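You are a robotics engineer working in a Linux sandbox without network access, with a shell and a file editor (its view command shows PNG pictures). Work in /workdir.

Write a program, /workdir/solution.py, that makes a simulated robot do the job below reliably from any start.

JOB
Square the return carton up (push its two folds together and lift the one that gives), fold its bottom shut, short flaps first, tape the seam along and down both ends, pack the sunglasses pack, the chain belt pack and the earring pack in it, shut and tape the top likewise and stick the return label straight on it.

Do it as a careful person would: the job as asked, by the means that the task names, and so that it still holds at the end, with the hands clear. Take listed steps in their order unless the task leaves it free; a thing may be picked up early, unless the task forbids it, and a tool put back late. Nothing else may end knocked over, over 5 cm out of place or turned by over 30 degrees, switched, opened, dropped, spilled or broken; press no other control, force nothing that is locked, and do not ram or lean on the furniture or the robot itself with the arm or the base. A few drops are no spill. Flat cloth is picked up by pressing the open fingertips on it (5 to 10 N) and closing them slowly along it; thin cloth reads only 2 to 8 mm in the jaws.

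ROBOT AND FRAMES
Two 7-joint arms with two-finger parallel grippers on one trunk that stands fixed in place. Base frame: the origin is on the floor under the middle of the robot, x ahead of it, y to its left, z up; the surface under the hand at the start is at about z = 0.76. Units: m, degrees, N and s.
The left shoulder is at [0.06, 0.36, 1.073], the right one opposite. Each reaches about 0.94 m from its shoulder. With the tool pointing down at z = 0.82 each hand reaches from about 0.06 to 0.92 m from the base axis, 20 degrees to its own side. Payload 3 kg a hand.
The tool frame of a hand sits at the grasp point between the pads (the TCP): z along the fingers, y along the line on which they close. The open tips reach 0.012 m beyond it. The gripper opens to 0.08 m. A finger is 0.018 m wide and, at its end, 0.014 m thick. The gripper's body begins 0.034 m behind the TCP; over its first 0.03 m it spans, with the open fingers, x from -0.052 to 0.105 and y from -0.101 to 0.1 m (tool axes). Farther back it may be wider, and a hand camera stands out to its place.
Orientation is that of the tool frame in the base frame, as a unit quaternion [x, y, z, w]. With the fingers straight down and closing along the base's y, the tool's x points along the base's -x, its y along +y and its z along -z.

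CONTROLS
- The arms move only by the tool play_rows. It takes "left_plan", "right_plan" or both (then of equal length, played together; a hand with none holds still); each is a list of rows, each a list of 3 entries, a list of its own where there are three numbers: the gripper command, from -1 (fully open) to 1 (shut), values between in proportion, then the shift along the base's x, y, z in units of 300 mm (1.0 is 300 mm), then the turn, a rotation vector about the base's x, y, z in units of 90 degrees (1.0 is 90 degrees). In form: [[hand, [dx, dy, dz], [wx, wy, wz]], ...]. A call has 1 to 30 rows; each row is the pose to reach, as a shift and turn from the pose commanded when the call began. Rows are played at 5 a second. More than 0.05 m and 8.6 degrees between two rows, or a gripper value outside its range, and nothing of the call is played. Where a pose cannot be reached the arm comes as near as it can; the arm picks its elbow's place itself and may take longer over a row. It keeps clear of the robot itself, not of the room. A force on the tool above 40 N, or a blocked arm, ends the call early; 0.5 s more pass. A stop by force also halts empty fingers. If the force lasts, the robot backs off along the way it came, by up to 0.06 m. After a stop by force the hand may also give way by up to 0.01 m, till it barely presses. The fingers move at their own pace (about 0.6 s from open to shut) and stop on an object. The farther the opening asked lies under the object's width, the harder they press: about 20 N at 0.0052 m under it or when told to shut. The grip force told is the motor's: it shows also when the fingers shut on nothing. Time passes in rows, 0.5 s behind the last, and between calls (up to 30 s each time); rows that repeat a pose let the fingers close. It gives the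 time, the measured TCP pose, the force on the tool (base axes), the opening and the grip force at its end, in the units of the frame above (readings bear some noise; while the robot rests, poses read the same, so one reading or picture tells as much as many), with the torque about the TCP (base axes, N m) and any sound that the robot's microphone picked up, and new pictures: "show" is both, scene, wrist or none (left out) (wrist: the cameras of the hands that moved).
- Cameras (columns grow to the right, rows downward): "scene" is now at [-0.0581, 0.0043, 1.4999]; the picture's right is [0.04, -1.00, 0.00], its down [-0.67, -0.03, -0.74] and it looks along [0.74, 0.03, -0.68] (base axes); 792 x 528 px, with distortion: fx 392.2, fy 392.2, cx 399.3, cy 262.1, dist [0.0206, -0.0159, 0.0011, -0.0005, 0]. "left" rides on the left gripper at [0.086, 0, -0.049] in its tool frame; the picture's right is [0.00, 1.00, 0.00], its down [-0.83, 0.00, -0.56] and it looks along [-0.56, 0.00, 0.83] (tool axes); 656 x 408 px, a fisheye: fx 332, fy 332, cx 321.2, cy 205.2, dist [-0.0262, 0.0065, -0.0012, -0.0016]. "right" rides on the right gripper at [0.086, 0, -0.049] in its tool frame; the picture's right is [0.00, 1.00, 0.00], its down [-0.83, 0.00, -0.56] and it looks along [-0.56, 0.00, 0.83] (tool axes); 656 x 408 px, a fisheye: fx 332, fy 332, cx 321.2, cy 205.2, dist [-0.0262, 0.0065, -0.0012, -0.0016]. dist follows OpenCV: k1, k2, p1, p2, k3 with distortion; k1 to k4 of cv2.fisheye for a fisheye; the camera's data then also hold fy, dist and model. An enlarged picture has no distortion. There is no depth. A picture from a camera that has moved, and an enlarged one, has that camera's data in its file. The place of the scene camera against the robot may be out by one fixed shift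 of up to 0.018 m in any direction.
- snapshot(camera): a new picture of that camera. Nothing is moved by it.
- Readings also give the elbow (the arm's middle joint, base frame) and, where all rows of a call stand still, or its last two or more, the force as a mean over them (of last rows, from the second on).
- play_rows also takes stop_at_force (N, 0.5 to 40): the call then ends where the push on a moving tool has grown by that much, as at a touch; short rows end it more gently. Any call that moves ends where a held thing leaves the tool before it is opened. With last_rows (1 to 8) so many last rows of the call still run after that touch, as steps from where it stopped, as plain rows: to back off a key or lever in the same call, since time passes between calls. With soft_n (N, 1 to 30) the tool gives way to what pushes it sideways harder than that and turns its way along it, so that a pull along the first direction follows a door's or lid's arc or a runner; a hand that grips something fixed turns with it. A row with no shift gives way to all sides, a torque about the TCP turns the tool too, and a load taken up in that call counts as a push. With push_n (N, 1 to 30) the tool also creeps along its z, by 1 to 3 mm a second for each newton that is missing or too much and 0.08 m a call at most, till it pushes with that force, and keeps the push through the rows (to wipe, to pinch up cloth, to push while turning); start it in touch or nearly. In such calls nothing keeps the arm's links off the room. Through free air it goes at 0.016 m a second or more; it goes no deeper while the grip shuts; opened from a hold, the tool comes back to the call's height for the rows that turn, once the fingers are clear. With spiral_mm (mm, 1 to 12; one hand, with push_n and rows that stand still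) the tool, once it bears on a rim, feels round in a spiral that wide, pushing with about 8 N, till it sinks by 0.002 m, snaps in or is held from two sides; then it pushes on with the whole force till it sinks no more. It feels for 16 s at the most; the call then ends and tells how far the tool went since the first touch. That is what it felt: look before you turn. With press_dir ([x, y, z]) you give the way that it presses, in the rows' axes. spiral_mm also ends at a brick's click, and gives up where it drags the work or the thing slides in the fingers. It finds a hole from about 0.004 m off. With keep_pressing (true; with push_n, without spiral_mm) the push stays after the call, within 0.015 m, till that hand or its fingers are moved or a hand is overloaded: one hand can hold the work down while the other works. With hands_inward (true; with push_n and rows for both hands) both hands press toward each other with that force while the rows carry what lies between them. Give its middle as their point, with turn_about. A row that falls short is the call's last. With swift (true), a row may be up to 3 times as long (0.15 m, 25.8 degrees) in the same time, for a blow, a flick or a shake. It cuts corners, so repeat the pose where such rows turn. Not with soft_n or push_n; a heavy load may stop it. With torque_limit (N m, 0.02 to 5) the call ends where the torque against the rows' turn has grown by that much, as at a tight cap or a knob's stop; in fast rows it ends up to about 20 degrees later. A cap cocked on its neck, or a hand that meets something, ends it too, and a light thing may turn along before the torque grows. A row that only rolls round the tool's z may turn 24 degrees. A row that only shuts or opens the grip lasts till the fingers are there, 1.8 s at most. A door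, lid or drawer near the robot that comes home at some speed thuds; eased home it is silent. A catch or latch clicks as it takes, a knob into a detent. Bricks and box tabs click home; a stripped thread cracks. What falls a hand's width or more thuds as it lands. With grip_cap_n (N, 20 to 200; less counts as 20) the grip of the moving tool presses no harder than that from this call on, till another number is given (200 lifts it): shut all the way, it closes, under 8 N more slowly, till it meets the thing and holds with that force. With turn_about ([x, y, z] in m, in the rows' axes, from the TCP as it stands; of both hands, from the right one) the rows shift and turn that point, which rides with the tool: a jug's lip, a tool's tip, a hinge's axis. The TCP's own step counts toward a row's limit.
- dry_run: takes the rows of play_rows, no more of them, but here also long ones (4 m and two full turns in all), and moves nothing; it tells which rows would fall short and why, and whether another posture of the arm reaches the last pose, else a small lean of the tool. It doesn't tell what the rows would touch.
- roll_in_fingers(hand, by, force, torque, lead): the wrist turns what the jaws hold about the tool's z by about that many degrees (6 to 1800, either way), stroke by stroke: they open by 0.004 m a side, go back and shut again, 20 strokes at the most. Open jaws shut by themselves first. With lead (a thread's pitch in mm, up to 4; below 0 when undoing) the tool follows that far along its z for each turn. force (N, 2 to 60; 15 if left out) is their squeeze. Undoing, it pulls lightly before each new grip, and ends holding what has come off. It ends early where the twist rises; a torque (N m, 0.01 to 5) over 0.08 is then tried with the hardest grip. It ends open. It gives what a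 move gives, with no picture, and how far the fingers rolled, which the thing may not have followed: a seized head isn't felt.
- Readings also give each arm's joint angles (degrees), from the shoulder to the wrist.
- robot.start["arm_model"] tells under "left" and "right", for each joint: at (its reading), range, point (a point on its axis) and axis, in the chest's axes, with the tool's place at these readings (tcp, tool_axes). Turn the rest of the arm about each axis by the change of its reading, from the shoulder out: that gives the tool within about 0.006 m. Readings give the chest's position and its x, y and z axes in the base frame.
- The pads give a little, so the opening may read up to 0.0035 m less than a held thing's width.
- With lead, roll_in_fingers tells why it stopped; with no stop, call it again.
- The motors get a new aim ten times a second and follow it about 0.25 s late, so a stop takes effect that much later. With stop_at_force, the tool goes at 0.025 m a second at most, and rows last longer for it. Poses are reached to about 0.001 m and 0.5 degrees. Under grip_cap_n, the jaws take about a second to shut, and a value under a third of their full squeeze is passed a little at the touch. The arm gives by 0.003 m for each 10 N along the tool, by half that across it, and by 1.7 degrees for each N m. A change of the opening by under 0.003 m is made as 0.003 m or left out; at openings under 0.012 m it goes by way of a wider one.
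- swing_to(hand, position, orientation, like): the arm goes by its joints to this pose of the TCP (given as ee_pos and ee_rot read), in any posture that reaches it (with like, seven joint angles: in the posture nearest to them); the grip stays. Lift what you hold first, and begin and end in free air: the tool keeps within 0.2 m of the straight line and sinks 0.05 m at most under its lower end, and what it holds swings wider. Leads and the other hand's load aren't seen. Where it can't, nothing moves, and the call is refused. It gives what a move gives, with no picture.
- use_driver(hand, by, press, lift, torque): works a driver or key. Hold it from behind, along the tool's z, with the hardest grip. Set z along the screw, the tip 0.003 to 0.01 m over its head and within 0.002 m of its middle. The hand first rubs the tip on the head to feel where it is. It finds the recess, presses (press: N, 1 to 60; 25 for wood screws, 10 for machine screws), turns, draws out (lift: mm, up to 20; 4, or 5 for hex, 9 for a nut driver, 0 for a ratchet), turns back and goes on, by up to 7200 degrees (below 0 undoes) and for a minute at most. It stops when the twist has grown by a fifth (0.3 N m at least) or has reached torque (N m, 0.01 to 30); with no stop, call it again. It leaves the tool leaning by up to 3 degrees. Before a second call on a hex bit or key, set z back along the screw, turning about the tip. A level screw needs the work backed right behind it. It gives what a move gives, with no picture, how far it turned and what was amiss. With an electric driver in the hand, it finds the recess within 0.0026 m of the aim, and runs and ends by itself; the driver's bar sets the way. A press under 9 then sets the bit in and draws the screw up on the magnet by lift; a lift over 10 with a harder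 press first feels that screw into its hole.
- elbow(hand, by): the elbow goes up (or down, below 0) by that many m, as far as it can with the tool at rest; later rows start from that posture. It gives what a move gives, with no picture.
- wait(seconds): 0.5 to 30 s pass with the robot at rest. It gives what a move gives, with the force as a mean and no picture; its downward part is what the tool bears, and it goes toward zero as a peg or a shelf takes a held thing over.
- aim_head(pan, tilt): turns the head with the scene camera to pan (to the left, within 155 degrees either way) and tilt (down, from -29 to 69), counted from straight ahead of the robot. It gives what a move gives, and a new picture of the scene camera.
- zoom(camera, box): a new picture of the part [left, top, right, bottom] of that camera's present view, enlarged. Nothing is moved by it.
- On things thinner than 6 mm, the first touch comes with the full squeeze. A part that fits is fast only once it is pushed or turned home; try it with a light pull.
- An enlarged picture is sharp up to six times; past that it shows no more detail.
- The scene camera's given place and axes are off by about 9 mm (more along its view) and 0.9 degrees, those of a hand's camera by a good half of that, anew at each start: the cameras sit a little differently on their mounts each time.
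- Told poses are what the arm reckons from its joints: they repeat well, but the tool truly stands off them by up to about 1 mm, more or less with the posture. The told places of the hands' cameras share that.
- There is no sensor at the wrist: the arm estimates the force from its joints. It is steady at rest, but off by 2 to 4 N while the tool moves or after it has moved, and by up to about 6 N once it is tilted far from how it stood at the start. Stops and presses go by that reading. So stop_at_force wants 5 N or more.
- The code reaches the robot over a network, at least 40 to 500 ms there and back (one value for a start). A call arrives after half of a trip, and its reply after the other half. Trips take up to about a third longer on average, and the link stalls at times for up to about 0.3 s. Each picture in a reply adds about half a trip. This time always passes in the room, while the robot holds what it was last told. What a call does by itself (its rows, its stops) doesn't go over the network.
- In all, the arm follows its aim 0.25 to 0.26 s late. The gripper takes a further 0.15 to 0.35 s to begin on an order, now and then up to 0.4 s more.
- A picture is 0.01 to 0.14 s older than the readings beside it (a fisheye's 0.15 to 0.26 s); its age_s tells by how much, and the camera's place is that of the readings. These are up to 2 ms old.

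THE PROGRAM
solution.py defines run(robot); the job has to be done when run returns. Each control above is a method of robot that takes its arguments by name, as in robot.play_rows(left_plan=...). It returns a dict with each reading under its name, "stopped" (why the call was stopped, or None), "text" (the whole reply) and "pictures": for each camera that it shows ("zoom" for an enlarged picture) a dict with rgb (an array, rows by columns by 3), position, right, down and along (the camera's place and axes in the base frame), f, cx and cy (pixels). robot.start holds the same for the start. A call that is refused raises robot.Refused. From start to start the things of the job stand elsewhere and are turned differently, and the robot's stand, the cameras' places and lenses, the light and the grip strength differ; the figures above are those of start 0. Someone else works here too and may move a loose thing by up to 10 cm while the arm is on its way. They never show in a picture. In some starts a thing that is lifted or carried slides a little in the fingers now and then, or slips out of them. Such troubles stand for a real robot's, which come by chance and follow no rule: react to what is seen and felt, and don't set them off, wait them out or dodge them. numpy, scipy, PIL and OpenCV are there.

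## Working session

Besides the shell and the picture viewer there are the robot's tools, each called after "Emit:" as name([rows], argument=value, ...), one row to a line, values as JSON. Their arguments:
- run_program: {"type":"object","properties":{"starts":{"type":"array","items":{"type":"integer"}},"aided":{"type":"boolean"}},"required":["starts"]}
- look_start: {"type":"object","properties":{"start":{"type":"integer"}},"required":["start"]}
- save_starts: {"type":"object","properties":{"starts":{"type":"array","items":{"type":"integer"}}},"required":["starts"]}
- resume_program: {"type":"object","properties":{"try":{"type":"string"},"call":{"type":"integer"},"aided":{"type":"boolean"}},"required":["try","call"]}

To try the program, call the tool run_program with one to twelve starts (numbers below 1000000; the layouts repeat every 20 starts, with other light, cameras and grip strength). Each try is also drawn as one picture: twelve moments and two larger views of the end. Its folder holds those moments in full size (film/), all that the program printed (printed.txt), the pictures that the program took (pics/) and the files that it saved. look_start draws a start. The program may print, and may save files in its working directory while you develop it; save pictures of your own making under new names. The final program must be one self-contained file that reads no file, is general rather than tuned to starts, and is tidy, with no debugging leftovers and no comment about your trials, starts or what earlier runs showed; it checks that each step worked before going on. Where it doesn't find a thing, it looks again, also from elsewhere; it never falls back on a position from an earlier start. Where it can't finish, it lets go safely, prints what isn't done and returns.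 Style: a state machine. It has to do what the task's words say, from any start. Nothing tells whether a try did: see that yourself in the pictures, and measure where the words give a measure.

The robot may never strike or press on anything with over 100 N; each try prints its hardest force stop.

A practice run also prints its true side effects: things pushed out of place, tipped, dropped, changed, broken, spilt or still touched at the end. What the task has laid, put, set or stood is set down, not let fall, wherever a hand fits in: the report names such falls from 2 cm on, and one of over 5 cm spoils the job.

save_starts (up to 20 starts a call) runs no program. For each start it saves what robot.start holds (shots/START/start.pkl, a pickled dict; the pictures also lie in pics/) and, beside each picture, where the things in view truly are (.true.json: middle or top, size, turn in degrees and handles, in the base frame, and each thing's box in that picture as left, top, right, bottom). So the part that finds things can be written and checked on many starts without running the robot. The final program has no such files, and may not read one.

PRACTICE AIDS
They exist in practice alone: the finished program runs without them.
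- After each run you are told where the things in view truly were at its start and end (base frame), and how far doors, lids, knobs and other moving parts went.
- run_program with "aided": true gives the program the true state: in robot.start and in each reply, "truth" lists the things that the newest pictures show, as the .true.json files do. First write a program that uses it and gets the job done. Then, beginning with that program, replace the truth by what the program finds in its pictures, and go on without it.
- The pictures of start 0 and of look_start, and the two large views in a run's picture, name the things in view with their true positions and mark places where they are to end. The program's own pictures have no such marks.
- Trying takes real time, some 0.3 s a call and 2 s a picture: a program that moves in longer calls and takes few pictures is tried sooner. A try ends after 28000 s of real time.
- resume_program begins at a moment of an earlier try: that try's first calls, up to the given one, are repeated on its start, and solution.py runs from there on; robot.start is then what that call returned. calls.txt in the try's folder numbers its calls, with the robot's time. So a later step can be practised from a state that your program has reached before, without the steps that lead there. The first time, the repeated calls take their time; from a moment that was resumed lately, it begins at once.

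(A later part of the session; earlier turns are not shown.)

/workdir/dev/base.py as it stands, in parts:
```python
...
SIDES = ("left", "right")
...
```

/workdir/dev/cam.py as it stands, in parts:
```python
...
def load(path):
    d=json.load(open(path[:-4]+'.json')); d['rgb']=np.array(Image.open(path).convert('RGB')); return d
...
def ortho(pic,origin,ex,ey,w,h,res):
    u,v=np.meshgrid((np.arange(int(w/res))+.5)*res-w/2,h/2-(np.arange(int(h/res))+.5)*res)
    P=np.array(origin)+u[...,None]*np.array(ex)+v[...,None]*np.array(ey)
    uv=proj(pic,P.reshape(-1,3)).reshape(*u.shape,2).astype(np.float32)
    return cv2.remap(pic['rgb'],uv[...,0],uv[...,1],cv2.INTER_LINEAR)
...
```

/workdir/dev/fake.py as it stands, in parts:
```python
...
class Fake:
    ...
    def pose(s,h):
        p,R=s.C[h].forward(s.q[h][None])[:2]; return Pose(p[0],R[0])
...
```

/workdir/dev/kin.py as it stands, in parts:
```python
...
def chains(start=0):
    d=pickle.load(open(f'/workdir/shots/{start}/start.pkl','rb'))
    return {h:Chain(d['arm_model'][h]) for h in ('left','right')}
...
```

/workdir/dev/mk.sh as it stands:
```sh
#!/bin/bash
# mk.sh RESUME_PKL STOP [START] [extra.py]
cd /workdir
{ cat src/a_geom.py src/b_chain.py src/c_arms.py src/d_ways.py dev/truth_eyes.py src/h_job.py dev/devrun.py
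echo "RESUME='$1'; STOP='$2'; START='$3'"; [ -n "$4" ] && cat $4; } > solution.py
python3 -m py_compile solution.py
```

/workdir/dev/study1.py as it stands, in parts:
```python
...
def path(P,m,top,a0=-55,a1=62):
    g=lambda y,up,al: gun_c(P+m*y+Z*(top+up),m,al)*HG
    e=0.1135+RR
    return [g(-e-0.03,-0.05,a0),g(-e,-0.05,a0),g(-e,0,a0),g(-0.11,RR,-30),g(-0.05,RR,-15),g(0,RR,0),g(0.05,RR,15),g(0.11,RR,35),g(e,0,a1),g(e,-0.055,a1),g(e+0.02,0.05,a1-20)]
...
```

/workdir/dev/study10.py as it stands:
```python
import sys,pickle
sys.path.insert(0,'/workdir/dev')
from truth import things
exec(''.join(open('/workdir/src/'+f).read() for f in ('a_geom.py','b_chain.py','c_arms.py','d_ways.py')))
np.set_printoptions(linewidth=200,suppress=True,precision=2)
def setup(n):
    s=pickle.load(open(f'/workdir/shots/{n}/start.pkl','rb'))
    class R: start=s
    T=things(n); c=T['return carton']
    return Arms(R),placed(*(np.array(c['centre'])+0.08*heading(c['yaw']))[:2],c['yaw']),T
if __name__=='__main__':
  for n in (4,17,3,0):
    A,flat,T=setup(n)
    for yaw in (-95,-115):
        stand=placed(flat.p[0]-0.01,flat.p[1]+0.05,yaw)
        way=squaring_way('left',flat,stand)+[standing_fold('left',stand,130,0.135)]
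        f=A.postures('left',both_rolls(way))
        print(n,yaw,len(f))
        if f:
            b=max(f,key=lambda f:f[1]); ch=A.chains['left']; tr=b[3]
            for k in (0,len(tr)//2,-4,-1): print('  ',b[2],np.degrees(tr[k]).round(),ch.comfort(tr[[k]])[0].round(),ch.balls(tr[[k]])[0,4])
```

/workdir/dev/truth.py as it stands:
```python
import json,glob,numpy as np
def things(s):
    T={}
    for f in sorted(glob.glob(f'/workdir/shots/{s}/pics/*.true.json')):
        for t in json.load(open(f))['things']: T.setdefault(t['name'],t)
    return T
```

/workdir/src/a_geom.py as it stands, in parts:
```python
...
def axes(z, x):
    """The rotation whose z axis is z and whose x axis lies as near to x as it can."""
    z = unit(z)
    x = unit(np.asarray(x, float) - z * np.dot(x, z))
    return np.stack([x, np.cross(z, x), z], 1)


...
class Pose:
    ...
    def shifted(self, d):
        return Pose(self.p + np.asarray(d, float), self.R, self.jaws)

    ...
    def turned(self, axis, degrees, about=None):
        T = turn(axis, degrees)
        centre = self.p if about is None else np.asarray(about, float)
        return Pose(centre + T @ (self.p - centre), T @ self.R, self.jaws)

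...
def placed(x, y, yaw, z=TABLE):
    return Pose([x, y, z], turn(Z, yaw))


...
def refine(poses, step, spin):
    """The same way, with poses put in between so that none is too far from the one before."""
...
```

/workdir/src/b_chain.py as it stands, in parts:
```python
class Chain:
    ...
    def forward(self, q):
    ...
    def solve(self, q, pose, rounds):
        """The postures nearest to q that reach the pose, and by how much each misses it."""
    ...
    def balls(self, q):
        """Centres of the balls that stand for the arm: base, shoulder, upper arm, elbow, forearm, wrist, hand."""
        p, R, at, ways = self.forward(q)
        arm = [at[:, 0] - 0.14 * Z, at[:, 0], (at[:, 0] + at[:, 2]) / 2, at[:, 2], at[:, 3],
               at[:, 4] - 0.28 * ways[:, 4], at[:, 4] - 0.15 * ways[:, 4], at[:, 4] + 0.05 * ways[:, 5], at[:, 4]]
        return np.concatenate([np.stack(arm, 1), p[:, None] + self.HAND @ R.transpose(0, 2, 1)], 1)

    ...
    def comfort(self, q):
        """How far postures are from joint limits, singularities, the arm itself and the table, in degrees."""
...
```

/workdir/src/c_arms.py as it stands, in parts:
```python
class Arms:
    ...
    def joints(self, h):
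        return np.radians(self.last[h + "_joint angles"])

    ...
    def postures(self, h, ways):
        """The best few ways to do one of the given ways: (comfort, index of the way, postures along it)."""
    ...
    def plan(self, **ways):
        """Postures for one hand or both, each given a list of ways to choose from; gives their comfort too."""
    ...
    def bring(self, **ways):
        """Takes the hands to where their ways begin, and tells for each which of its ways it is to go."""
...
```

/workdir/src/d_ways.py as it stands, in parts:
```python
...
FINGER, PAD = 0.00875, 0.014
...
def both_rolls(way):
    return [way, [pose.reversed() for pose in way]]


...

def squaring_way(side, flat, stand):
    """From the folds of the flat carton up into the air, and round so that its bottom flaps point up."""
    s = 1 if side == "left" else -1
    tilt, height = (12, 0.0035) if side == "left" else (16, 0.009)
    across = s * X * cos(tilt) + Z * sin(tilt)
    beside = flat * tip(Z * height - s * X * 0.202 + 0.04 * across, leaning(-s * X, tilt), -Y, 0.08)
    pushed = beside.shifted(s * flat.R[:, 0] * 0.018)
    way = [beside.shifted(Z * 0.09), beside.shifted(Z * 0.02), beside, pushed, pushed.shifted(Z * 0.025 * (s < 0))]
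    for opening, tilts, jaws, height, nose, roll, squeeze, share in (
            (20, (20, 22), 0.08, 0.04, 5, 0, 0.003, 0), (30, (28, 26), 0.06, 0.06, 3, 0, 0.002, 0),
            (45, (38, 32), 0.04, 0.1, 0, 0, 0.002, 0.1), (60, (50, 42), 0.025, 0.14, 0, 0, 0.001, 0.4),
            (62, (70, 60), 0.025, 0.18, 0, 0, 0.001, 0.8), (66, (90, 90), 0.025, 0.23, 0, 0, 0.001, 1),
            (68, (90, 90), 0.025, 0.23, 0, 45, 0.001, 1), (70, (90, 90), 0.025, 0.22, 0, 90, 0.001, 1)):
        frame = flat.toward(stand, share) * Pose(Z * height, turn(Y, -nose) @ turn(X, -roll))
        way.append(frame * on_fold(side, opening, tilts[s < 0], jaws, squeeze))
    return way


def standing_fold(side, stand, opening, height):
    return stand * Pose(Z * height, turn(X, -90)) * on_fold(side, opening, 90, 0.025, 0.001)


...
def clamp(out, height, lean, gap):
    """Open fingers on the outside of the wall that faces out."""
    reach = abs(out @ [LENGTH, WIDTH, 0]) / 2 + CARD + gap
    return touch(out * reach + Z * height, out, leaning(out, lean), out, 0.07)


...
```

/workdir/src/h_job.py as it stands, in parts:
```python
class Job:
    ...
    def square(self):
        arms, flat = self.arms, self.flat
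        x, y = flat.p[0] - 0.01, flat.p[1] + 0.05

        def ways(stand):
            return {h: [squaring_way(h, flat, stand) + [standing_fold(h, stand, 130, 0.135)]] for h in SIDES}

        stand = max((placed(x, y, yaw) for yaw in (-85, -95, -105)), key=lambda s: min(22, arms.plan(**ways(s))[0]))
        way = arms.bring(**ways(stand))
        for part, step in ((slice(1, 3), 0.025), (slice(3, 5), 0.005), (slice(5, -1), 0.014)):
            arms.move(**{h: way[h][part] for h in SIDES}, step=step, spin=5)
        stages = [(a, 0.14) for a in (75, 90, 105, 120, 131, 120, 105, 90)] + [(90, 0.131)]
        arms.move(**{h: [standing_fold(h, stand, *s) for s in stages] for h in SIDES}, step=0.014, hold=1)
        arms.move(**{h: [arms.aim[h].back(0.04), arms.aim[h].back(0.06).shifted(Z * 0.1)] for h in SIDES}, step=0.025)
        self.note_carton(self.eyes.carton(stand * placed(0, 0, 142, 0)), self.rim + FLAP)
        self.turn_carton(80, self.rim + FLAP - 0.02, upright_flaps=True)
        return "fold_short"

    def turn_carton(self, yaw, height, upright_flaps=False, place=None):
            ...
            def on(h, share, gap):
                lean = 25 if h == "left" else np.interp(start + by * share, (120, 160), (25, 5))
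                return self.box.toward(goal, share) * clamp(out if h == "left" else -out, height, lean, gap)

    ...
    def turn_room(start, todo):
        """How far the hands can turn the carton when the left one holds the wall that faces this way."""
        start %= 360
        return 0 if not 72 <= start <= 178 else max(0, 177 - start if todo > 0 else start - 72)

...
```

```bash
cd /workdir; export OMP_NUM_THREADS=1; cat > dev/study11.py <<'E'
exec(open('/workdir/dev/study10.py').read().split("if __name__")[0])
def pitched(pose,p):
    c=pose*[FINGER,0,0.012]
    return pose.turned(pose.R[:,1],-p,c).shifted(-pose.R[:,0]*FINGER*(p>0))
def elbow_up(ch,q,pose):
    for _ in range(25):
        p,R,pts,ways=ch.forward(q); J=np.concatenate([np.cross(ways,p[:,None]-pts),0.3*ways],2)[0].T
        nv=np.linalg.svd(J)[2][-1]
        g=np.r_[np.cross(ways[0,:3],pts[0,3]-pts[0,:3])[:,2],0,0,0,0]@nv
        if abs(g)<0.004: break
        q=ch.solve(q+nv*np.clip(g*3,-0.15,0.15),pose,2)[0]
    return q
def sim(A,h,way,marks):
    ch=A.chains[h]; q=ch.solve(A.joints(h)[None],way[0],30)[0]; q=elbow_up(ch,q,way[0]); C=[]; miss=0
    for k in range(1,len(way)):
        for P in refine(way[k-1:k+1],0.03,8)[1:]:
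            q,m=ch.solve(q,P,3); miss=max(miss,m[0]); C.append(np.r_[ch.comfort(q)[0],k])
        if k in marks: q=elbow_up(ch,q,way[k])
    C=np.array(C); k=np.unravel_index(C[:,:6].argmin(),(len(C),6))
    return (f"{C[:,:6].min():4.0f}{'J64stb'[k[1]]}{int(C[k[0],6]):<3d}" if miss<0.004 else '   --   '),q
def one(n):
    A,flat,T=setup(n); out=f'{n:2d} '
    for p0,p1,marks in ((0,0,()),(0,0,(8,9,10,12)),(12,15,(8,9,10,12)),(0,15,(8,9,10,12))):
      for yaw in (-90,-105,-120):
        stand=placed(flat.p[0]-0.01,flat.p[1]+0.05,yaw)
        way=squaring_way('left',flat,stand)+[standing_fold('left',stand,130,0.135)]
        ps=[p0]*11+list(np.linspace(p0,p1,2))+[p1]
        way=[pitched(w,p) for w,p in zip(way,ps)]
        out+=sim(A,'left',way,marks)[0]
      out+='|'
    for yaw in (-90,-105,-120):
        stand=placed(flat.p[0]-0.01,flat.p[1]+0.05,yaw)
        out+=sim(A,'right',squaring_way('right',flat,stand)+[standing_fold('right',stand,130,0.135)],())[0]
    return out
if __name__=='__main__':
  import multiprocessing as mp
  with mp.Pool(2) as p:
    for l in p.imap(one,range(20)): print(l)
E
python3 dev/study11.py
```

```text
 0  -39t13  -37t13    --   | -73t13  -52t13    --   | -62t2   -62t2     --   | -24t13  -16t2     --   |  2063    2063    2063  
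 1  -63t2   -63t2   -63t2  | -87t13  -74t13  -63t2  |-100t2  -100t2  -100t2  | -63t2   -63t2   -63t2  |  1863    1863    1863  
 2  -43t2   -43t2   -43t2  | -80t13  -64t13  -43t2  | -84t2   -84t2   -84t2  | -43t2   -43t2   -43t2  |  1963    1963    1963  
 3    --      --      --   |   --      --   -132t5  |   --      --      --   |   --      --   -132t5  |  2763    18J11    2J11 
 4  -68t2   -68t2   -68t2  | -85t13  -75t13  -68t2  |-102t2  -102t2  -102t2  | -68t2   -68t2   -68t2  |  2163    2163    19J11 
 5 -103t2  -103t2  -103t2  |-103t2  -103t2  -103t2  |   --      --   -135t5  |-103t2  -103t2  -103t2  |  2463    2463    10J11 
 6  -95t5   -95t5   -95t5  | -95t5   -95t5   -95t5  |   --   -122t5  -122t5  | -95t5   -95t5   -95t5  |  3063    3063    18J11 
 7  -94t5   -94t5   -94t5  | -94t5   -94t5   -94t5  |   --   -122t5  -122t5  | -94t5   -94t5   -94t5  |  3663    3663    25J11 
 8    --    -89t5   -89t5  | -89t5   -89t5   -89t5  |   --   -121t5  -121t5  | -89t5   -89t5   -89t5  |  2663    2663    16J11 
 9    --   -106t5  -106t5  |-106t5  -106t5  -106t5  |   --      --   -127t5  |-106t5  -106t5  -106t5  |  3163    3163    16J11 
10  -81t5   -81t5     --   | -81t5   -81t5     --   |-112t5  -112t5     --   | -81t5   -81t5     --   |  4463    4463    35J11 
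11  -65t2   -65t2   -65t2  | -78t13  -66t13  -65t2  |-102t5  -102t5  -102t5  | -65t2   -65t2   -65t2  |  2863    2863    25J11 
12  -87t2   -87t2     --   | -87t2   -87t2     --   |-123t5  -123t5  -123t5  | -87t2   -87t2     --   |  4263    4263    33J11 
13  -84t2   -84t2   -84t2  | -88t13  -84t2   -84t2  |-116t5  -116t5  -116t5  | -84t2   -84t2   -84t2  |  2463    2463    19J11 
14  -66t2   -66t2     --   | -76t13  -66t2     --   |-100t2  -100t2     --   | -66t2   -66t2     --   |  3363    3363    3363  
15  -49t2   -49t2   -49t2  | -81t13  -65t13  -49t2  | -89t2   -89t2   -89t2  | -49t2   -49t2   -49t2  |  2263    2263    2263  
16  -80t2   -80t2   -80t2  | -86t13  -80t2   -80t2  |   --   -116t5  -116t5  | -80t2   -80t2   -80t2  |  2563    2563    18J11 
17    --      --      --   |   --      --      --   | -21t2   -21t2     --   |   --      --      --   |  1563    1563    1563  
18  -66t2   -66t2   -66t2  | -82t13  -69t13  -66t2  |-100t5  -100t5  -100t5  | -66t2   -66t2   -66t2  |  2563    2563    23J11 
19  -78t5   -78t5   -78t5  | -78t5   -78t5   -78t5  |   --   -106t5  -106t5  | -78t5   -78t5   -78t5  |  3663    3663    29J11 
```

```bash
cd /workdir; export OMP_NUM_THREADS=1; cat > /tmp/t.py <<'E'
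exec(open('/workdir/dev/study11.py').read().split("if __name__=='__main__':\n  import")[0])
A,flat,T=setup(4); stand=placed(flat.p[0]-0.01,flat.p[1]+0.05,-95)
for h in SIDES:
    way=squaring_way(h,flat,stand); ch=A.chains[h]
    q=ch.solve(A.joints(h)[None],way[2],30)[0]; print(way[2].p,way[2].R,np.degrees(q).round(),ch.comfort(q).round()); print(ch.balls(q)[0])
E
python3 /tmp/t.py
```

```text
[ 0.58 -0.08  0.78] [[-1.    0.05 -0.01]
 [ 0.05  0.98 -0.21]
 [ 0.   -0.21 -0.98]] [[ 26.  46.  15. 100.  -1.  29.  33.]] [[ 53.  21.  68. 193. -68. 111.]]
[[ 0.06  0.36  0.93]
 [ 0.06  0.36  1.07]
 [ 0.16  0.31  1.18]
 [ 0.26  0.26  1.29]
 [ 0.31  0.22  1.24]
 [ 0.62 -0.12  0.75]
 [ 0.57 -0.06  0.86]
 [ 0.54  0.05  0.97]
 [ 0.51  0.01  0.98]
 [ 0.58 -0.04  0.99]
 [ 0.58 -0.05  0.92]
 [ 0.58 -0.    0.84]
 [ 0.58 -0.14  0.87]
 [ 0.49 -0.06  0.85]
 [ 0.58 -0.08  0.78]]
[ 0.56 -0.42  0.79] [[-1.    0.05  0.01]
 [ 0.05  0.96  0.28]
 [ 0.    0.28 -0.96]] [[ -8.  25.  -0. 132.  34.  29. -36.]] [[ 42.  21. 100. 153. 118. 153.]]
[[ 0.06 -0.36  0.93]
 [ 0.06 -0.36  1.07]
 [ 0.13 -0.37  1.22]
 [ 0.19 -0.38  1.36]
 [ 0.27 -0.39  1.32]
 [ 0.38 -0.4   1.26]
 [ 0.43 -0.41  1.14]
 [ 0.52 -0.38  1.02]
 [ 0.49 -0.42  1.  ]
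 [ 0.56 -0.47  0.99]
 [ 0.56 -0.45  0.93]
 [ 0.57 -0.37  0.88]
 [ 0.56 -0.5   0.84]
 [ 0.47 -0.43  0.86]
 [ 0.56 -0.42  0.79]]
```

```bash
cd /workdir; export OMP_NUM_THREADS=1; python3 -c "
import pickle,numpy as np
s=pickle.load(open('shots/0/start.pkl','rb'));print(s['arm_model']['right'])"
python3 - <<'E'
p='/workdir/src/b_chain.py'; s=open(p).read()
s=s.replace("""        arm = [at[:, 0] - 0.14 * Z, at[:, 0], (at[:, 0] + at[:, 2]) / 2, at[:, 2], at[:, 3],
               at[:, 4] - 0.28 * ways[:, 4], at[:, 4] - 0.15 * ways[:, 4], at[:, 4] + 0.05 * ways[:, 5], at[:, 4]]""",
"""        forearm = ways[:, 4] * np.sign(self.axes[4] @ (self.points[4] - self.points[3]))
        arm = [at[:, 0] - 0.14 * Z, at[:, 0], (at[:, 0] + at[:, 2]) / 2, at[:, 2], at[:, 3],
               at[:, 4] - 0.28 * forearm, at[:, 4] - 0.15 * forearm, at[:, 4] + 0.05 * ways[:, 5], at[:, 4]]""")
open(p,'w').write(s)
E
python3 dev/study11.py
```

```text
{'at': [13.78, 2.28, 4.62, 117.85, -0.21, 59.87, 18.59], 'range': [[-164.0, 164.0], [-99.0, 99.0], [-164.0, 164.0], [6.0, 174.0], [-164.0, 164.0], [-33.0, 179.0], [-209.0, 119.0]], 'point': [[0.06, -0.36, 0.0], [0.06, -0.36, 0.0], [0.0722, -0.357, 0.3158], [0.1504, -0.331, 0.3125], [0.5047, -0.2127, 0.1911], [0.5047, -0.2127, 0.1911], [0.5882, -0.1848, 0.0841]], 'axis': [[0.0, 0.0, 1.0], [-0.2382, 0.9712, 0.0], [0.0386, 0.0095, 0.9992], [-0.3156, 0.9489, 0.0032], [0.8202, 0.2745, -0.5019], [-0.3174, 0.9483, 0.0001], [0.0, 0.0001, -1.0]], 'slides': [False, False, False, False, False, False, False], 'tcp': [0.5882, -0.1848, -0.0159], 'tool_axes': [[-1.0, 0.0014, 0.0], [0.0014, 1.0, 0.0001], [0.0, 0.0001, -1.0]]}
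 0   3844    31J13    --   |  3844    36J13    --   |  1965    1965     --   |  3844    3844     --   |  2063    2063    2063  
 1   2165    2165    2165  |  2165    2165    2165  |   068     266     266  |  2165    2165    2165  |  1863    1863    1863  
 2   2865    2865    15413 |  2865    2865    14413 |   668     966     966  |  2865    2865    19411 |  1963    1963    1963  
 3    --      --      --   |   --      --    -2867  |   --      --      --   |   --      --    -2867  |  2763    18J11    2J11 
 4   1269    1366    1366  |  1268    1366    1366  | -1268    -667    -666  |  1268    1366    1366  |  2163    2163    19J11 
 5  -1368   -1167   -1166  | -1368   -1167   -1166  |   --      --    -2567  | -1368   -1167   -1166  |  2463    2463    10J11 
 6  -1569   -1067    -867  | -1568   -1067    -867  |   --    -2468   -2167  | -1568   -1067    -867  |  3063    3063    18J11 
 7  -1068    -867    -766  | -1068    -867    -766  |   --    -2168   -2067  | -1068    -867    -766  |  3663    3663    25J11 
 8    --     -667    -567  | -1468    -667    -567  |   --    -2268   -1967  | -1468    -667    -567  |  2663    2663    16J11 
 9    --    -1467   -1367  | -1768   -1467   -1367  |   --      --    -2767  | -1768   -1467   -1367  |  3163    3163    16J11 
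10   -468    -267     --   |  -468    -267     --   | -1968   -1567     --   |  -468    -267     --   |  4463    4463    35J11 
11    569     966     966  |   668     966     966  | -1869    -867    -767  |   668     966     966  |  2863    2863    25J11 
12   -567    -466     --   |  -567    -466     --   | -2068   -1867   -1767  |  -567    -466     --   |  4263    4263    33J11 
13    466     466     466  |   466     466     466  | -1769   -1366   -1366  |   466     466     466  |  2463    2463    19J11 
14   1366    1366     --   |  1366    1366     --   |  -668    -566     --   |  1366    1366     --   |  3363    3363    3363  
15   2665    2665    17413 |  2665    2665    15413 |   568     766     766  |  2665    2665    19411 |  2263    2263    2263  
16   -369     366     366  |  -168     366     366  |   --    -1467   -1367  |  -168     366     366  |  2563    2563    18J11 
17    --      --      --   |   --      --      --   |  2168    2644     --   |   --      --      --   |  1563    1563    1563  
18   1069    1266    1266  |  1068    1266    1266  | -1368    -667    -666  |  1068    1266    1266  |  2563    2563    23J11 
19   -869    -367    -167  |  -868    -367    -6413 |   --    -1668   -1467  |  -868    -367    -167  |  3663    3663    29J11 
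```

```bash
cd /workdir; export OMP_NUM_THREADS=1; cat > dev/study12.py <<'E'
exec(open('/workdir/dev/study11.py').read().split("if __name__=='__main__':\n  import")[0])
def sc(A,h,ways):
    f=A.postures(h,ways)
    if not f: return '   --    '
    b=max(f,key=lambda f:f[1]); c=A.chains[h].comfort(b[3]); k=np.unravel_index(c.argmin(),c.shape)
    return f"{b[1]:4.0f}{'J64stb'[k[1]]}{k[0]:<2d}{'nr'[b[2]]} "
def one(n):
    A,flat,T=setup(n); out=f'{n:2d} '
    for p0 in (-12,0,12):
      for yaw in (-85,-100,-115):
        stand=placed(flat.p[0]-0.01,flat.p[1]+0.05,yaw)
        way=squaring_way('left',flat,stand)+[standing_fold('left',stand,130,0.135)]
        way=[pitched(w,p) for w,p in zip(way,[p0]*10+[0]*4)]
        out+=sc(A,'left',[way])
      out+='|'
    return out
import multiprocessing as mp
with mp.Pool(2) as p:
    for l in p.imap(one,range(20)): print(l)
E
python3 dev/study12.py
```

```text
 0   1044 n   1044 n    --    |  3844 n   35J15n    9415n |  3462 n   3462 n    9J15n |
 1   4265 n   4065 n   37J15n |  3662 n   3662 n   3662 n |  2862 n   2862 n   2862 n |
 2   3644 n   3644 n   2649 n |  3665 n   3665 n   30415n |  33J3 n   33J3 n   30416n |
 3   1266 n   1266 n   1266 n |   165 n    165 n    165 n | -30b4 n  -30b4 n  -30b4 n |
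 4   4165 n   3666 n   3666 n |  32b0 n   32b0 n   32b0 n |  1565 n   1565 n   1565 n |
 5   3065 n   3065 n   3065 n |  15b3 n   15b3 n   15b3 n |   165 n    165 n    165 n |
 6   2866 n   2866 n   2866 n |  1366 n   1366 n   1366 n |  -566 n   -566 n   -566 n |
 7   3466 n   3466 n   33416n |  1766 n   1766 n   1766 n |   2b0 n    2b0 n    2b0 n |
 8   3066 n   3066 n   3066 n |  1466 n   1466 n   1466 n |  -3b4 n   -3b4 n   -3b4 n |
 9   2866 n   2866 n   2866 n |  1466 n   1466 n   1466 n |  -2b0 n   -2b0 n   -2b0 n |
10   3966 n   3966 n   -2416n |  2766 n   2766 n   -1416n |   966 n    966 n   -7417n |
11   3766 n   3766 n   34415n |  29b0 n   29b0 n   29b0 n |  1366 n   1366 n   1366 n |
12   4266 n   4266 n   18416n |  2666 n   2666 n   18416n |  1366 n   1366 n    9b0 n |
13   3765 n   3765 n   3765 n |  2965 n   2965 n   2965 n |  13J15n   13J16n   13J11n |
14   3966 n   3966 n   16415n |  38J3 n   38J3 n   15415n |  2565 n   2565 n   13416n |
15   4244 n   4244 n   2749 n |  3565 n   3565 n   31415n |  32b0 n   32b0 n   30416n |
16   3966 n   3966 n   3966 n |  2466 n   2466 n   2466 n |   766 n    766 n    766 n |
17    --       --       --    |   --       --       --    |  2543 n   2644 n   13J15n |
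18   3866 n   3866 n   36J15n |  34b0 n   34b0 n   34b0 n |  1565 n   1565 n   1565 n |
19   3466 n   3466 n   2266 n |  1767 n   1766 n   1766 n |   5J15n    5J8 n    5J12n |
```

```bash
cd /workdir; export OMP_NUM_THREADS=1; python3 - <<'E'
p='/workdir/src/d_ways.py'; s=open(p).read()
s=s.replace('''def squaring_way(side, flat, stand):
    """From the folds of the flat carton up into the air, and round so that its bottom flaps point up."""''','''def pitched(pose, degrees):
    """The hand tilted about its closing line, on the corner of its fingers that then leads."""
    corner = math.copysign(FINGER, degrees)
    return pose.turned(pose.R[:, 1], -degrees, pose * [corner, 0, 0.012]).shifted(-pose.R[:, 0] * corner * bool(degrees))


def squaring_way(side, flat, stand, pitch=0):
    """From the folds of the flat carton up into the air, and round so that its bottom flaps point up."""''')
s=s.replace('''tilts[s < 0], jaws, squeeze))
    return way
''','''tilts[s < 0], jaws, squeeze))
    return [pitched(pose, pitch) for pose in way[:-3]] + way[-3:]
''')
open(p,'w').write(s)
p='/workdir/src/h_job.py'; s=open(p).read()
s=s.replace('''        def ways(stand):
            return {h: [squaring_way(h, flat, stand) + [standing_fold(h, stand, 130, 0.135)]] for h in SIDES}

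        stand = max((placed(x, y, yaw) for yaw in (-85, -95, -105)), key=lambda s: min(22, arms.plan(**ways(s))[0]))
        way = arms.bring(**ways(stand))
''','''        stand = placed(x, y, -95)

        def ways(pitch):
            return {h: [squaring_way(h, flat, stand, pitch * (h == "left")) + [standing_fold(h, stand, 130, 0.135)]]
                    for h in SIDES}

        way = arms.bring(**max(map(ways, (0, -12, 12)), key=lambda w: min(20, arms.plan(**w)[0])))
''')
open(p,'w').write(s)
E
time python3 dev/fake.py
```

```text
 0 t=28 n=10 cpu=1 square FAIL a pose is out of reach 
 1 t=806 n=330 cpu=8 spreadt 10arms m-3 sunglasses left 36;chain belt right 46;earring left 31;
 2 t=832 n=342 cpu=8 spreadt 7arms sunglasses left 24;chain belt right 39;earring left 30;
 3 t=837 n=355 cpu=9 squareb 10l6 | fold_shortb 20rJ m-1 | tapeb 4l6 | tapeb 6l6 | flipt 5l6 | tapet 2lJ sunglasses right 36;chain belt right 37;earring right 34;
 4 t=822 n=341 cpu=9 spreadt 11arms | packt 30r6 m-2 sunglasses right 30;chain belt right 38;earring right 33;
 5 t=832 n=348 cpu=8 squareb 9l6 | fold_shortb 23r6 m-2 | tapeb 9l6 m-1 | flipt 23l6 m-2 | spreadt 9arms | tapet 5l6 sunglasses left 41;chain belt right 40;earring right 35;
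 6 t=859 n=358 cpu=8 tapeb 13lb m-1 | tapet 13l6 m-3 | tapet 12l6 sunglasses right 40;chain belt left 34;earring right 37;
 7 t=850 n=352 cpu=8 spreadt 8arms sunglasses left 23;chain belt right 47;earring left 31;
 8 t=829 n=347 cpu=8 tapeb 6l6 m-1 | tapeb 8l6 | spreadt 7arms | packt 37lJ m-2 | tapet 4l6 sunglasses right 40;chain belt left 32;earring right 33;
 9 t=843 n=356 cpu=9 tapeb 12l6 m-7 | spreadt 11arms | tapet 7r6 | tapet 7r6 sunglasses left 37;chain belt right 43;earring right 35;
10 t=217 n=89 cpu=3 squareb 7r4 | tape FAIL a pose is out of reach 
11 t=840 n=352 cpu=9 tapeb 11l6 | spreadt 12arms | packt 31r6 m-1 | tapet 12l6 sunglasses right 31;chain belt right 37;earring right 44;
12 t=28 n=10 cpu=1 square FAIL a pose is out of reach 
13 t=868 n=362 cpu=9 spreadt 9arms | tapet 9r6 | tapet 9r6 sunglasses left 38;chain belt right 43;earring right 44;
14 t=28 n=10 cpu=1 square FAIL a pose is out of reach 
15 t=826 n=340 cpu=9 spreadt 8arms | tapet 20lJ m-3 sunglasses left 23;chain belt right 42;earring left 32;
16 t=883 n=370 cpu=9 tapeb 9l6 m-1 | packt 35r6 m-2 sunglasses right 35;chain belt left 39;earring left 30;
17 t=817 n=343 cpu=8 spreadt 9arms m-3 | packt 31r6 m-2 | tapet 20l6 m-3 sunglasses right 31;chain belt right 41;earring right 33;
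18 t=862 n=358 cpu=9 spreadt 12arms | tapet 12l6 sunglasses right 35;chain belt right 35;earring right 35;
19 t=842 n=351 cpu=9 tapeb 12lb m-4 | spreadt 10arms | packt 31r6 m-2 sunglasses right 31;chain belt right 37;earring right 44;
real	1m12.129s
user	2m20.470s
sys	0m0.081s
```

```bash
cd /workdir; export OMP_NUM_THREADS=1; python3 - <<'E'
import sys; sys.path.insert(0,'dev')
from truth import things
from cam import *
import numpy as np, glob
from PIL import Image
ims=[]
for n in range(20):
    T=things(n); c=T['return carton']; y=np.radians(c['yaw']); m=np.array(c['centre'][:2])+0.08*np.array([np.cos(y),np.sin(y)])
    L=T.get('leaflet'); print(n,np.round(m,2),L and (np.round(np.array(L['centre'][:2])-m,3),L['centre'][2],L['yaw'],L.get('tilt'),L['size']))
    pic=load(glob.glob(f'shots/{n}/pics/*scene.png')[0])
    o=ortho(pic,[m[0],m[1]+0.1,0.76],[0,-1,0],[1,0,0],1.2,0.7,0.003)
    for k in (-0.2,-0.1,0,0.1,0.2): r=int((0.35-k)/0.003); o[r,::4]=(0,255,0)
    ims.append(o)
Image.fromarray(np.vstack([np.hstack(ims[i:i+4]) for i in range(0,20,4)])).save('/tmp/o.png')
E
```

```text
0 [ 0.69 -0.17] None
1 [ 0.62 -0.16] None
2 [ 0.64 -0.2 ] None
3 [ 0.48 -0.22] (array([0.343, 0.066]), 0.893, -90.0, 0, [0.42, 0.193, 0.265])
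4 [ 0.57 -0.25] None
5 [ 0.53 -0.2 ] None
6 [ 0.55 -0.28] (array([0.32, 0.08]), 0.893, -90.0, 0, [0.42, 0.193, 0.265])
7 [ 0.62 -0.22] (array([0.297, 0.07 ]), 0.893, -90.0, 0, [0.42, 0.193, 0.265])
8 [ 0.51 -0.31] None
9 [ 0.57 -0.22] None
10 [ 0.68 -0.21] None
11 [ 0.6  -0.27] None
12 [ 0.68 -0.15] None
13 [ 0.59 -0.19] (array([0.278, 0.04 ]), 0.893, -90.0, 0, [0.42, 0.193, 0.265])
14 [ 0.68 -0.15] None
15 [ 0.64 -0.18] None
16 [ 0.56 -0.26] None
17 [ 0.64 -0.28] None
18 [ 0.6  -0.25] None
19 [ 0.61 -0.31] (array([0.312, 0.062]), 0.893, -90.0, 0, [0.42, 0.193, 0.265])
```

View /tmp/o.png

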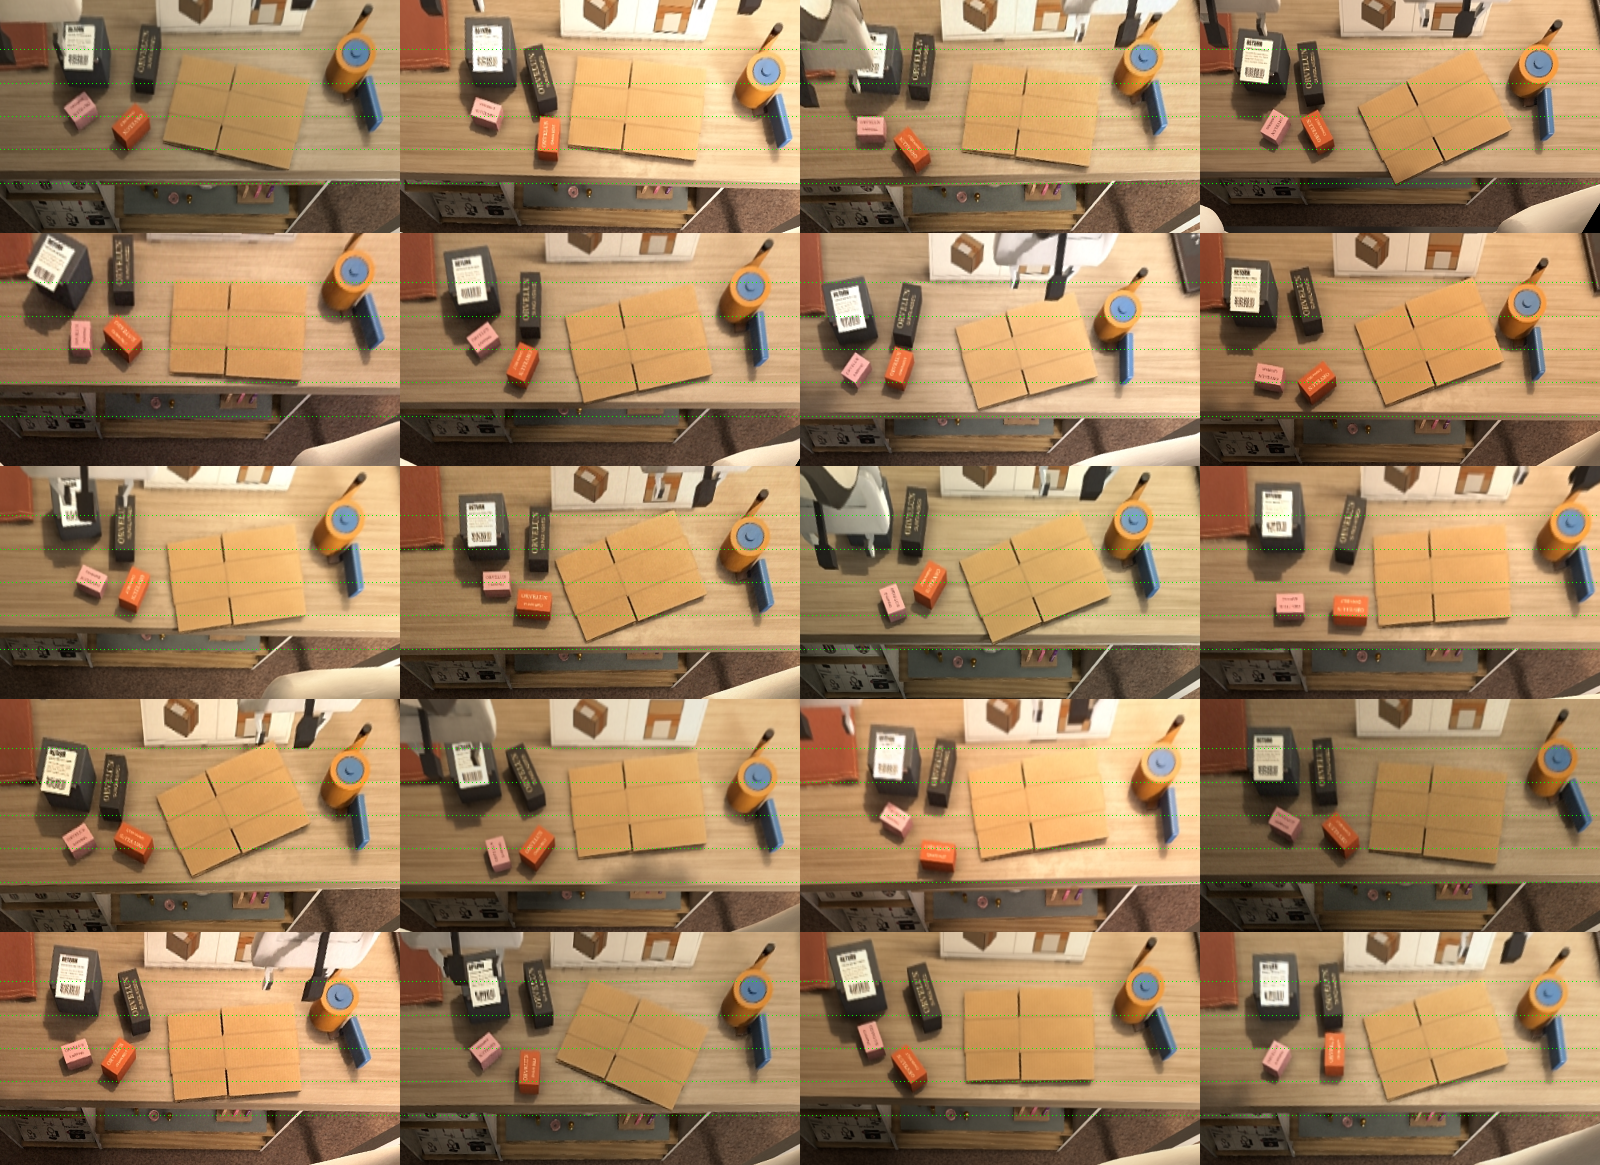

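```bash
cd /workdir; export OMP_NUM_THREADS=1; cat > dev/study13.py <<'E'
exec(open('/workdir/dev/study10.py').read().split("if __name__")[0])
def sc(A,h,ways):
    f=A.postures(h,ways)
    return f"{max(x[1] for x in f):3.0f}" if f else ' --'
def one(n):
    A,flat,T=setup(n); x=flat.p[0]-np.interp(flat.p[0],(0.5,0.66),(-0.01,0.045)); y=flat.p[1]+0.05
    out=f'{n:2d} {x:.2f} {y:.2f} '
    for h,lean,rev in (('left',25,0),('left',25,1),('right',5,0),('right',25,0),('right',5,1)):
        for az in (45,60,75,90,120,150,165,180):
            w=[placed(x,y,az)*clamp(X if h=='left' else -X,0.156,lean,0.025)]
            w=[w[0].shifted(Z*0.07)]+w
            out+=sc(A,h,[both_rolls(w)[rev]])
        out+='|'
    return out
import multiprocessing as mp
with mp.Pool(2) as p:
    for l in p.imap(one,range(20)): print(l)
E
python3 dev/study13.py
```

```text
 0 0.64 -0.12  -- 37 43 35 34 26 28 28| -- 37 40 35 33 26 30 43| 39 30 31 36 46 39 26 13| 30 34 33 41 54 -- -- --| 39 23 33 43 47 39 26 13|
 1 0.59 -0.11  32 51 38 35 29 13 25 26| 32 45 35 34 28 12 24 38| 29 34 28 32 41 50 48 41| 21 27 31 36 56 36 13 --| 30 27 31 41 41 50 48 41|
 2 0.60 -0.15  14 47 40 37 31 17 29 28| 14 44 38 34 29 16 29 44| 31 35 29 33 42 52 46 39| 22 29 31 39 59 30 -5 --| 31 22 34 33 42 52 46 39|
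 3 0.49 -0.17  52 41 35 34  7 12 24 16| 55 45 36 27  4 12 27 45| 10 15 22 29 34 41 43 45|  2  9 18 26 48 60 60 52| 11 15 18 24 34 41 43 45|
 4 0.56 -0.20  25 49 35 36 23 20 28 28| 25 44 37 29 18 21 36 51| 21 27 27 31 39 46 49 50| 13 18 28 40 57 50 38 29| 22 23 30 31 39 46 49 51|
 5 0.53 -0.15  46 47 32 35 18 12 26 24| 46 50 40 31 15 12 28 45| 18 23 30 29 37 44 47 50| 10 16 23 34 53 57 46 36| 19 23 25 29 37 44 47 49|
 6 0.54 -0.23  23 48 35 35 19 24 30 26| 23 43 35 24 16 22 40 53| 18 24 26 31 38 45 47 45| 11 19 27 38 56 55 45 38| 19 20 28 31 38 45 47 49|
 7 0.59 -0.17  14 47 39 34 27 17 31 29| 14 45 41 34 27 17 33 47| 28 33 29 33 42 50 51 46| 20 27 31 41 59 37 18 --| 28 20 35 30 42 50 51 46|
 8 0.52 -0.26  26 48 38 35 10 29 29 21| 26 41 35 21 10 29 44 52| 14 20 27 30 37 43 45 40|  7 16 23 34 56 57 54 45| 14 16 22 30 37 43 45 46|
 9 0.56 -0.17  34 49 35 36 22 16 29 28| 34 49 40 31 19 16 31 47| 22 27 27 31 39 46 50 53| 14 21 27 38 56 50 37 25| 22 21 30 30 39 46 50 52|
10 0.63 -0.16  -- 31 42 38 35 26 32 30| -- 31 42 35 32 25 34 48| 36 30 31 36 46 44 34 26| 27 34 32 43 56  7 -- --| 36 24 36 34 46 44 34 26|
11 0.58 -0.22  -5 42 37 35 25 23 31 31| -5 41 36 28 22 25 38 53| 24 30 28 32 41 48 51 47| 17 22 32 41 60 43 31 20| 25 27 33 32 41 48 51 53|
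12 0.63 -0.10   3 43 42 35 34 25 25 28|  3 43 42 36 33 23 26 39| 38 30 31 35 46 40 27 14| 29 33 35 39 56 -5 -- --| 38 26 31 44 46 40 27 14|
13 0.57 -0.14  34 49 38 33 24 13 29 25| 34 49 39 35 25 13 29 42| 25 31 27 31 40 48 52 50| 17 23 31 37 56 43 27  7| 26 24 31 27 40 48 52 50|
14 0.64 -0.10  -1 41 43 37 34 26 26 27| -1 40 41 36 33 24 27 40| 39 31 31 36 46 39 25 11| 30 33 35 40 55 -- -- --| 39 25 31 44 47 39 25 11|
15 0.60 -0.13  19 49 40 37 32 17 27 27| 19 46 39 34 30 15 27 42| 32 37 29 33 43 52 43 35| 23 30 33 39 59 27 -- --| 33 24 32 43 43 52 43 35|
16 0.55 -0.21  25 49 36 36 21 21 29 27| 25 45 36 27 18 22 37 51| 20 26 27 31 39 46 48 49| 12 18 27 39 57 52 41 32| 21 22 29 31 39 46 49 50|
17 0.60 -0.23  -- 31 40 34 29 24 34 33| -- 30 35 29 28 28 40 52| 29 34 30 34 43 51 51 46| 21 30 34 45 60 32 13 --| 30 29 36 34 43 51 51 46|
18 0.57 -0.20  14 47 37 33 25 20 31 30| 14 45 38 30 22 22 34 51| 24 30 28 32 40 48 51 51| 16 24 30 40 59 44 30 18| 25 23 33 32 40 48 51 53|
19 0.58 -0.26  -- 31 38 33 26 27 33 32| -- 31 35 24 23 29 44 50| 25 26 29 33 42 48 51 44| 18 24 35 45 60 41 29 20| 26 28 35 33 42 49 51 53|
```

```bash
cd /workdir; export OMP_NUM_THREADS=1; python3 - <<'E'
p='/workdir/src/h_job.py'; s=open(p).read()
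s=s.replace("x, y = flat.p[0] - 0.01, flat.p[1] + 0.05","x, y = flat.p[0] - np.interp(flat.p[0], (0.5, 0.66), (-0.02, 0.045)), flat.p[1] + 0.05")
s=s.replace("(120, 160), (25, 5)","(112, 138), (25, 5)")
s=s.replace("return 0 if not 72 <= start <= 178 else max(0, 177 - start if todo > 0 else start - 72)","return 0 if not 68 <= start <= 178 else max(0, 174 - start if todo > 0 else start - 70)")
open(p,'w').write(s)
E
time python3 dev/fake.py; dev/mk.sh "" flip
```

```text
 0 t=842 n=346 cpu=9 tapeb 14r4 m-21 | tapeb 20rJ m-21 | spreadt 6arms m-3 | tapet 19rJ m-2 sunglasses left 23;chain belt right 39;earring left 33;
 1 t=839 n=349 cpu=9 tapet 10r6 | tapet 10r6 sunglasses left 40;chain belt right 40;earring left 31;
 2 t=844 n=342 cpu=9 spreadt 10arms m-3 | packt 30l6 m-2 sunglasses left 29;chain belt left 41;earring left 35;
 3 t=837 n=348 cpu=9 squareb 10l6 | tapeb 5l6 | tapeb 11l6 | flipt 18l6 m-2 | tapet 5l6 | tapet 14l6 m-7 sunglasses right 38;chain belt right 32;earring right 42;
 4 t=823 n=342 cpu=9 spreadt 11arms | packt 30r6 m-2 sunglasses right 30;chain belt right 38;earring right 33;
 5 t=834 n=347 cpu=9 squareb 10l6 | tapeb 10l6 | flipt 25l6 m-1 | spreadt 11arms | tapet 8l6 sunglasses left 43;chain belt right 40;earring right 35;
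 6 t=865 n=361 cpu=9 tapet 14l6 m-3 | tapet 12l6 sunglasses right 40;chain belt left 32;earring right 38;
 7 t=853 n=353 cpu=9 spreadt 10arms sunglasses left 25;chain belt right 49;earring left 31;
 8 t=823 n=345 cpu=8 tapeb 8lb m-2 | tapeb 8lb | tapet 4l6 sunglasses right 41;chain belt right 37;earring right 42;
 9 t=859 n=361 cpu=8 tapeb 12l6 m-7 | spreadt 11arms | tapet 7r6 m-2 | tapet 7r6 sunglasses left 36;chain belt right 43;earring right 35;
10 t=843 n=353 cpu=8  sunglasses left 24;chain belt right 41;earring right 35;
11 t=833 n=349 cpu=8 packt 31r6 m-2 | tapet 12l6 sunglasses right 31;chain belt right 36;earring right 40;
12 t=860 n=362 cpu=9 tapeb 7rb m-1 | tapeb 7rb m-1 | spreadt 11arms m-3 | tapet 20lJ m-16 | tapet 20rJ m-16 sunglasses left 32;chain belt left 47;earring left 34;
13 t=857 n=358 cpu=9 spreadt 12arms | tapet 8r6 | tapet 8r6 sunglasses left 39;chain belt right 43;earring right 44;
14 t=844 n=351 cpu=9 tapeb 8rb | tapeb 8rb | tapet 18rJ m-2 sunglasses left 29;chain belt right 47;earring left 34;
15 t=826 n=336 cpu=9 spreadt 10arms sunglasses left 34;chain belt left 43;earring left 34;
16 t=856 n=355 cpu=9 spreadt 12arms | packt 35r6 m-1 | packt 32l6 m-3 | tapet 8r6 | tapet 8r6 sunglasses right 35;chain belt left 38;earring left 32;
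17 t=832 n=343 cpu=8 tapeb 11l6 | spreadt 11arms | packt 31r6 m-2 | tapet 12l6 sunglasses right 31;chain belt right 38;earring right 33;
18 t=837 n=346 cpu=8 tapeb 12l6 | packt 35r6 m-1 sunglasses right 35;chain belt right 37;earring right 35;
19 t=835 n=344 cpu=8 tapeb 10lb sunglasses right 36;chain belt right 35;earring right 44;
real	1m24.290s
user	2m47.171s
sys	0m0.123s
```

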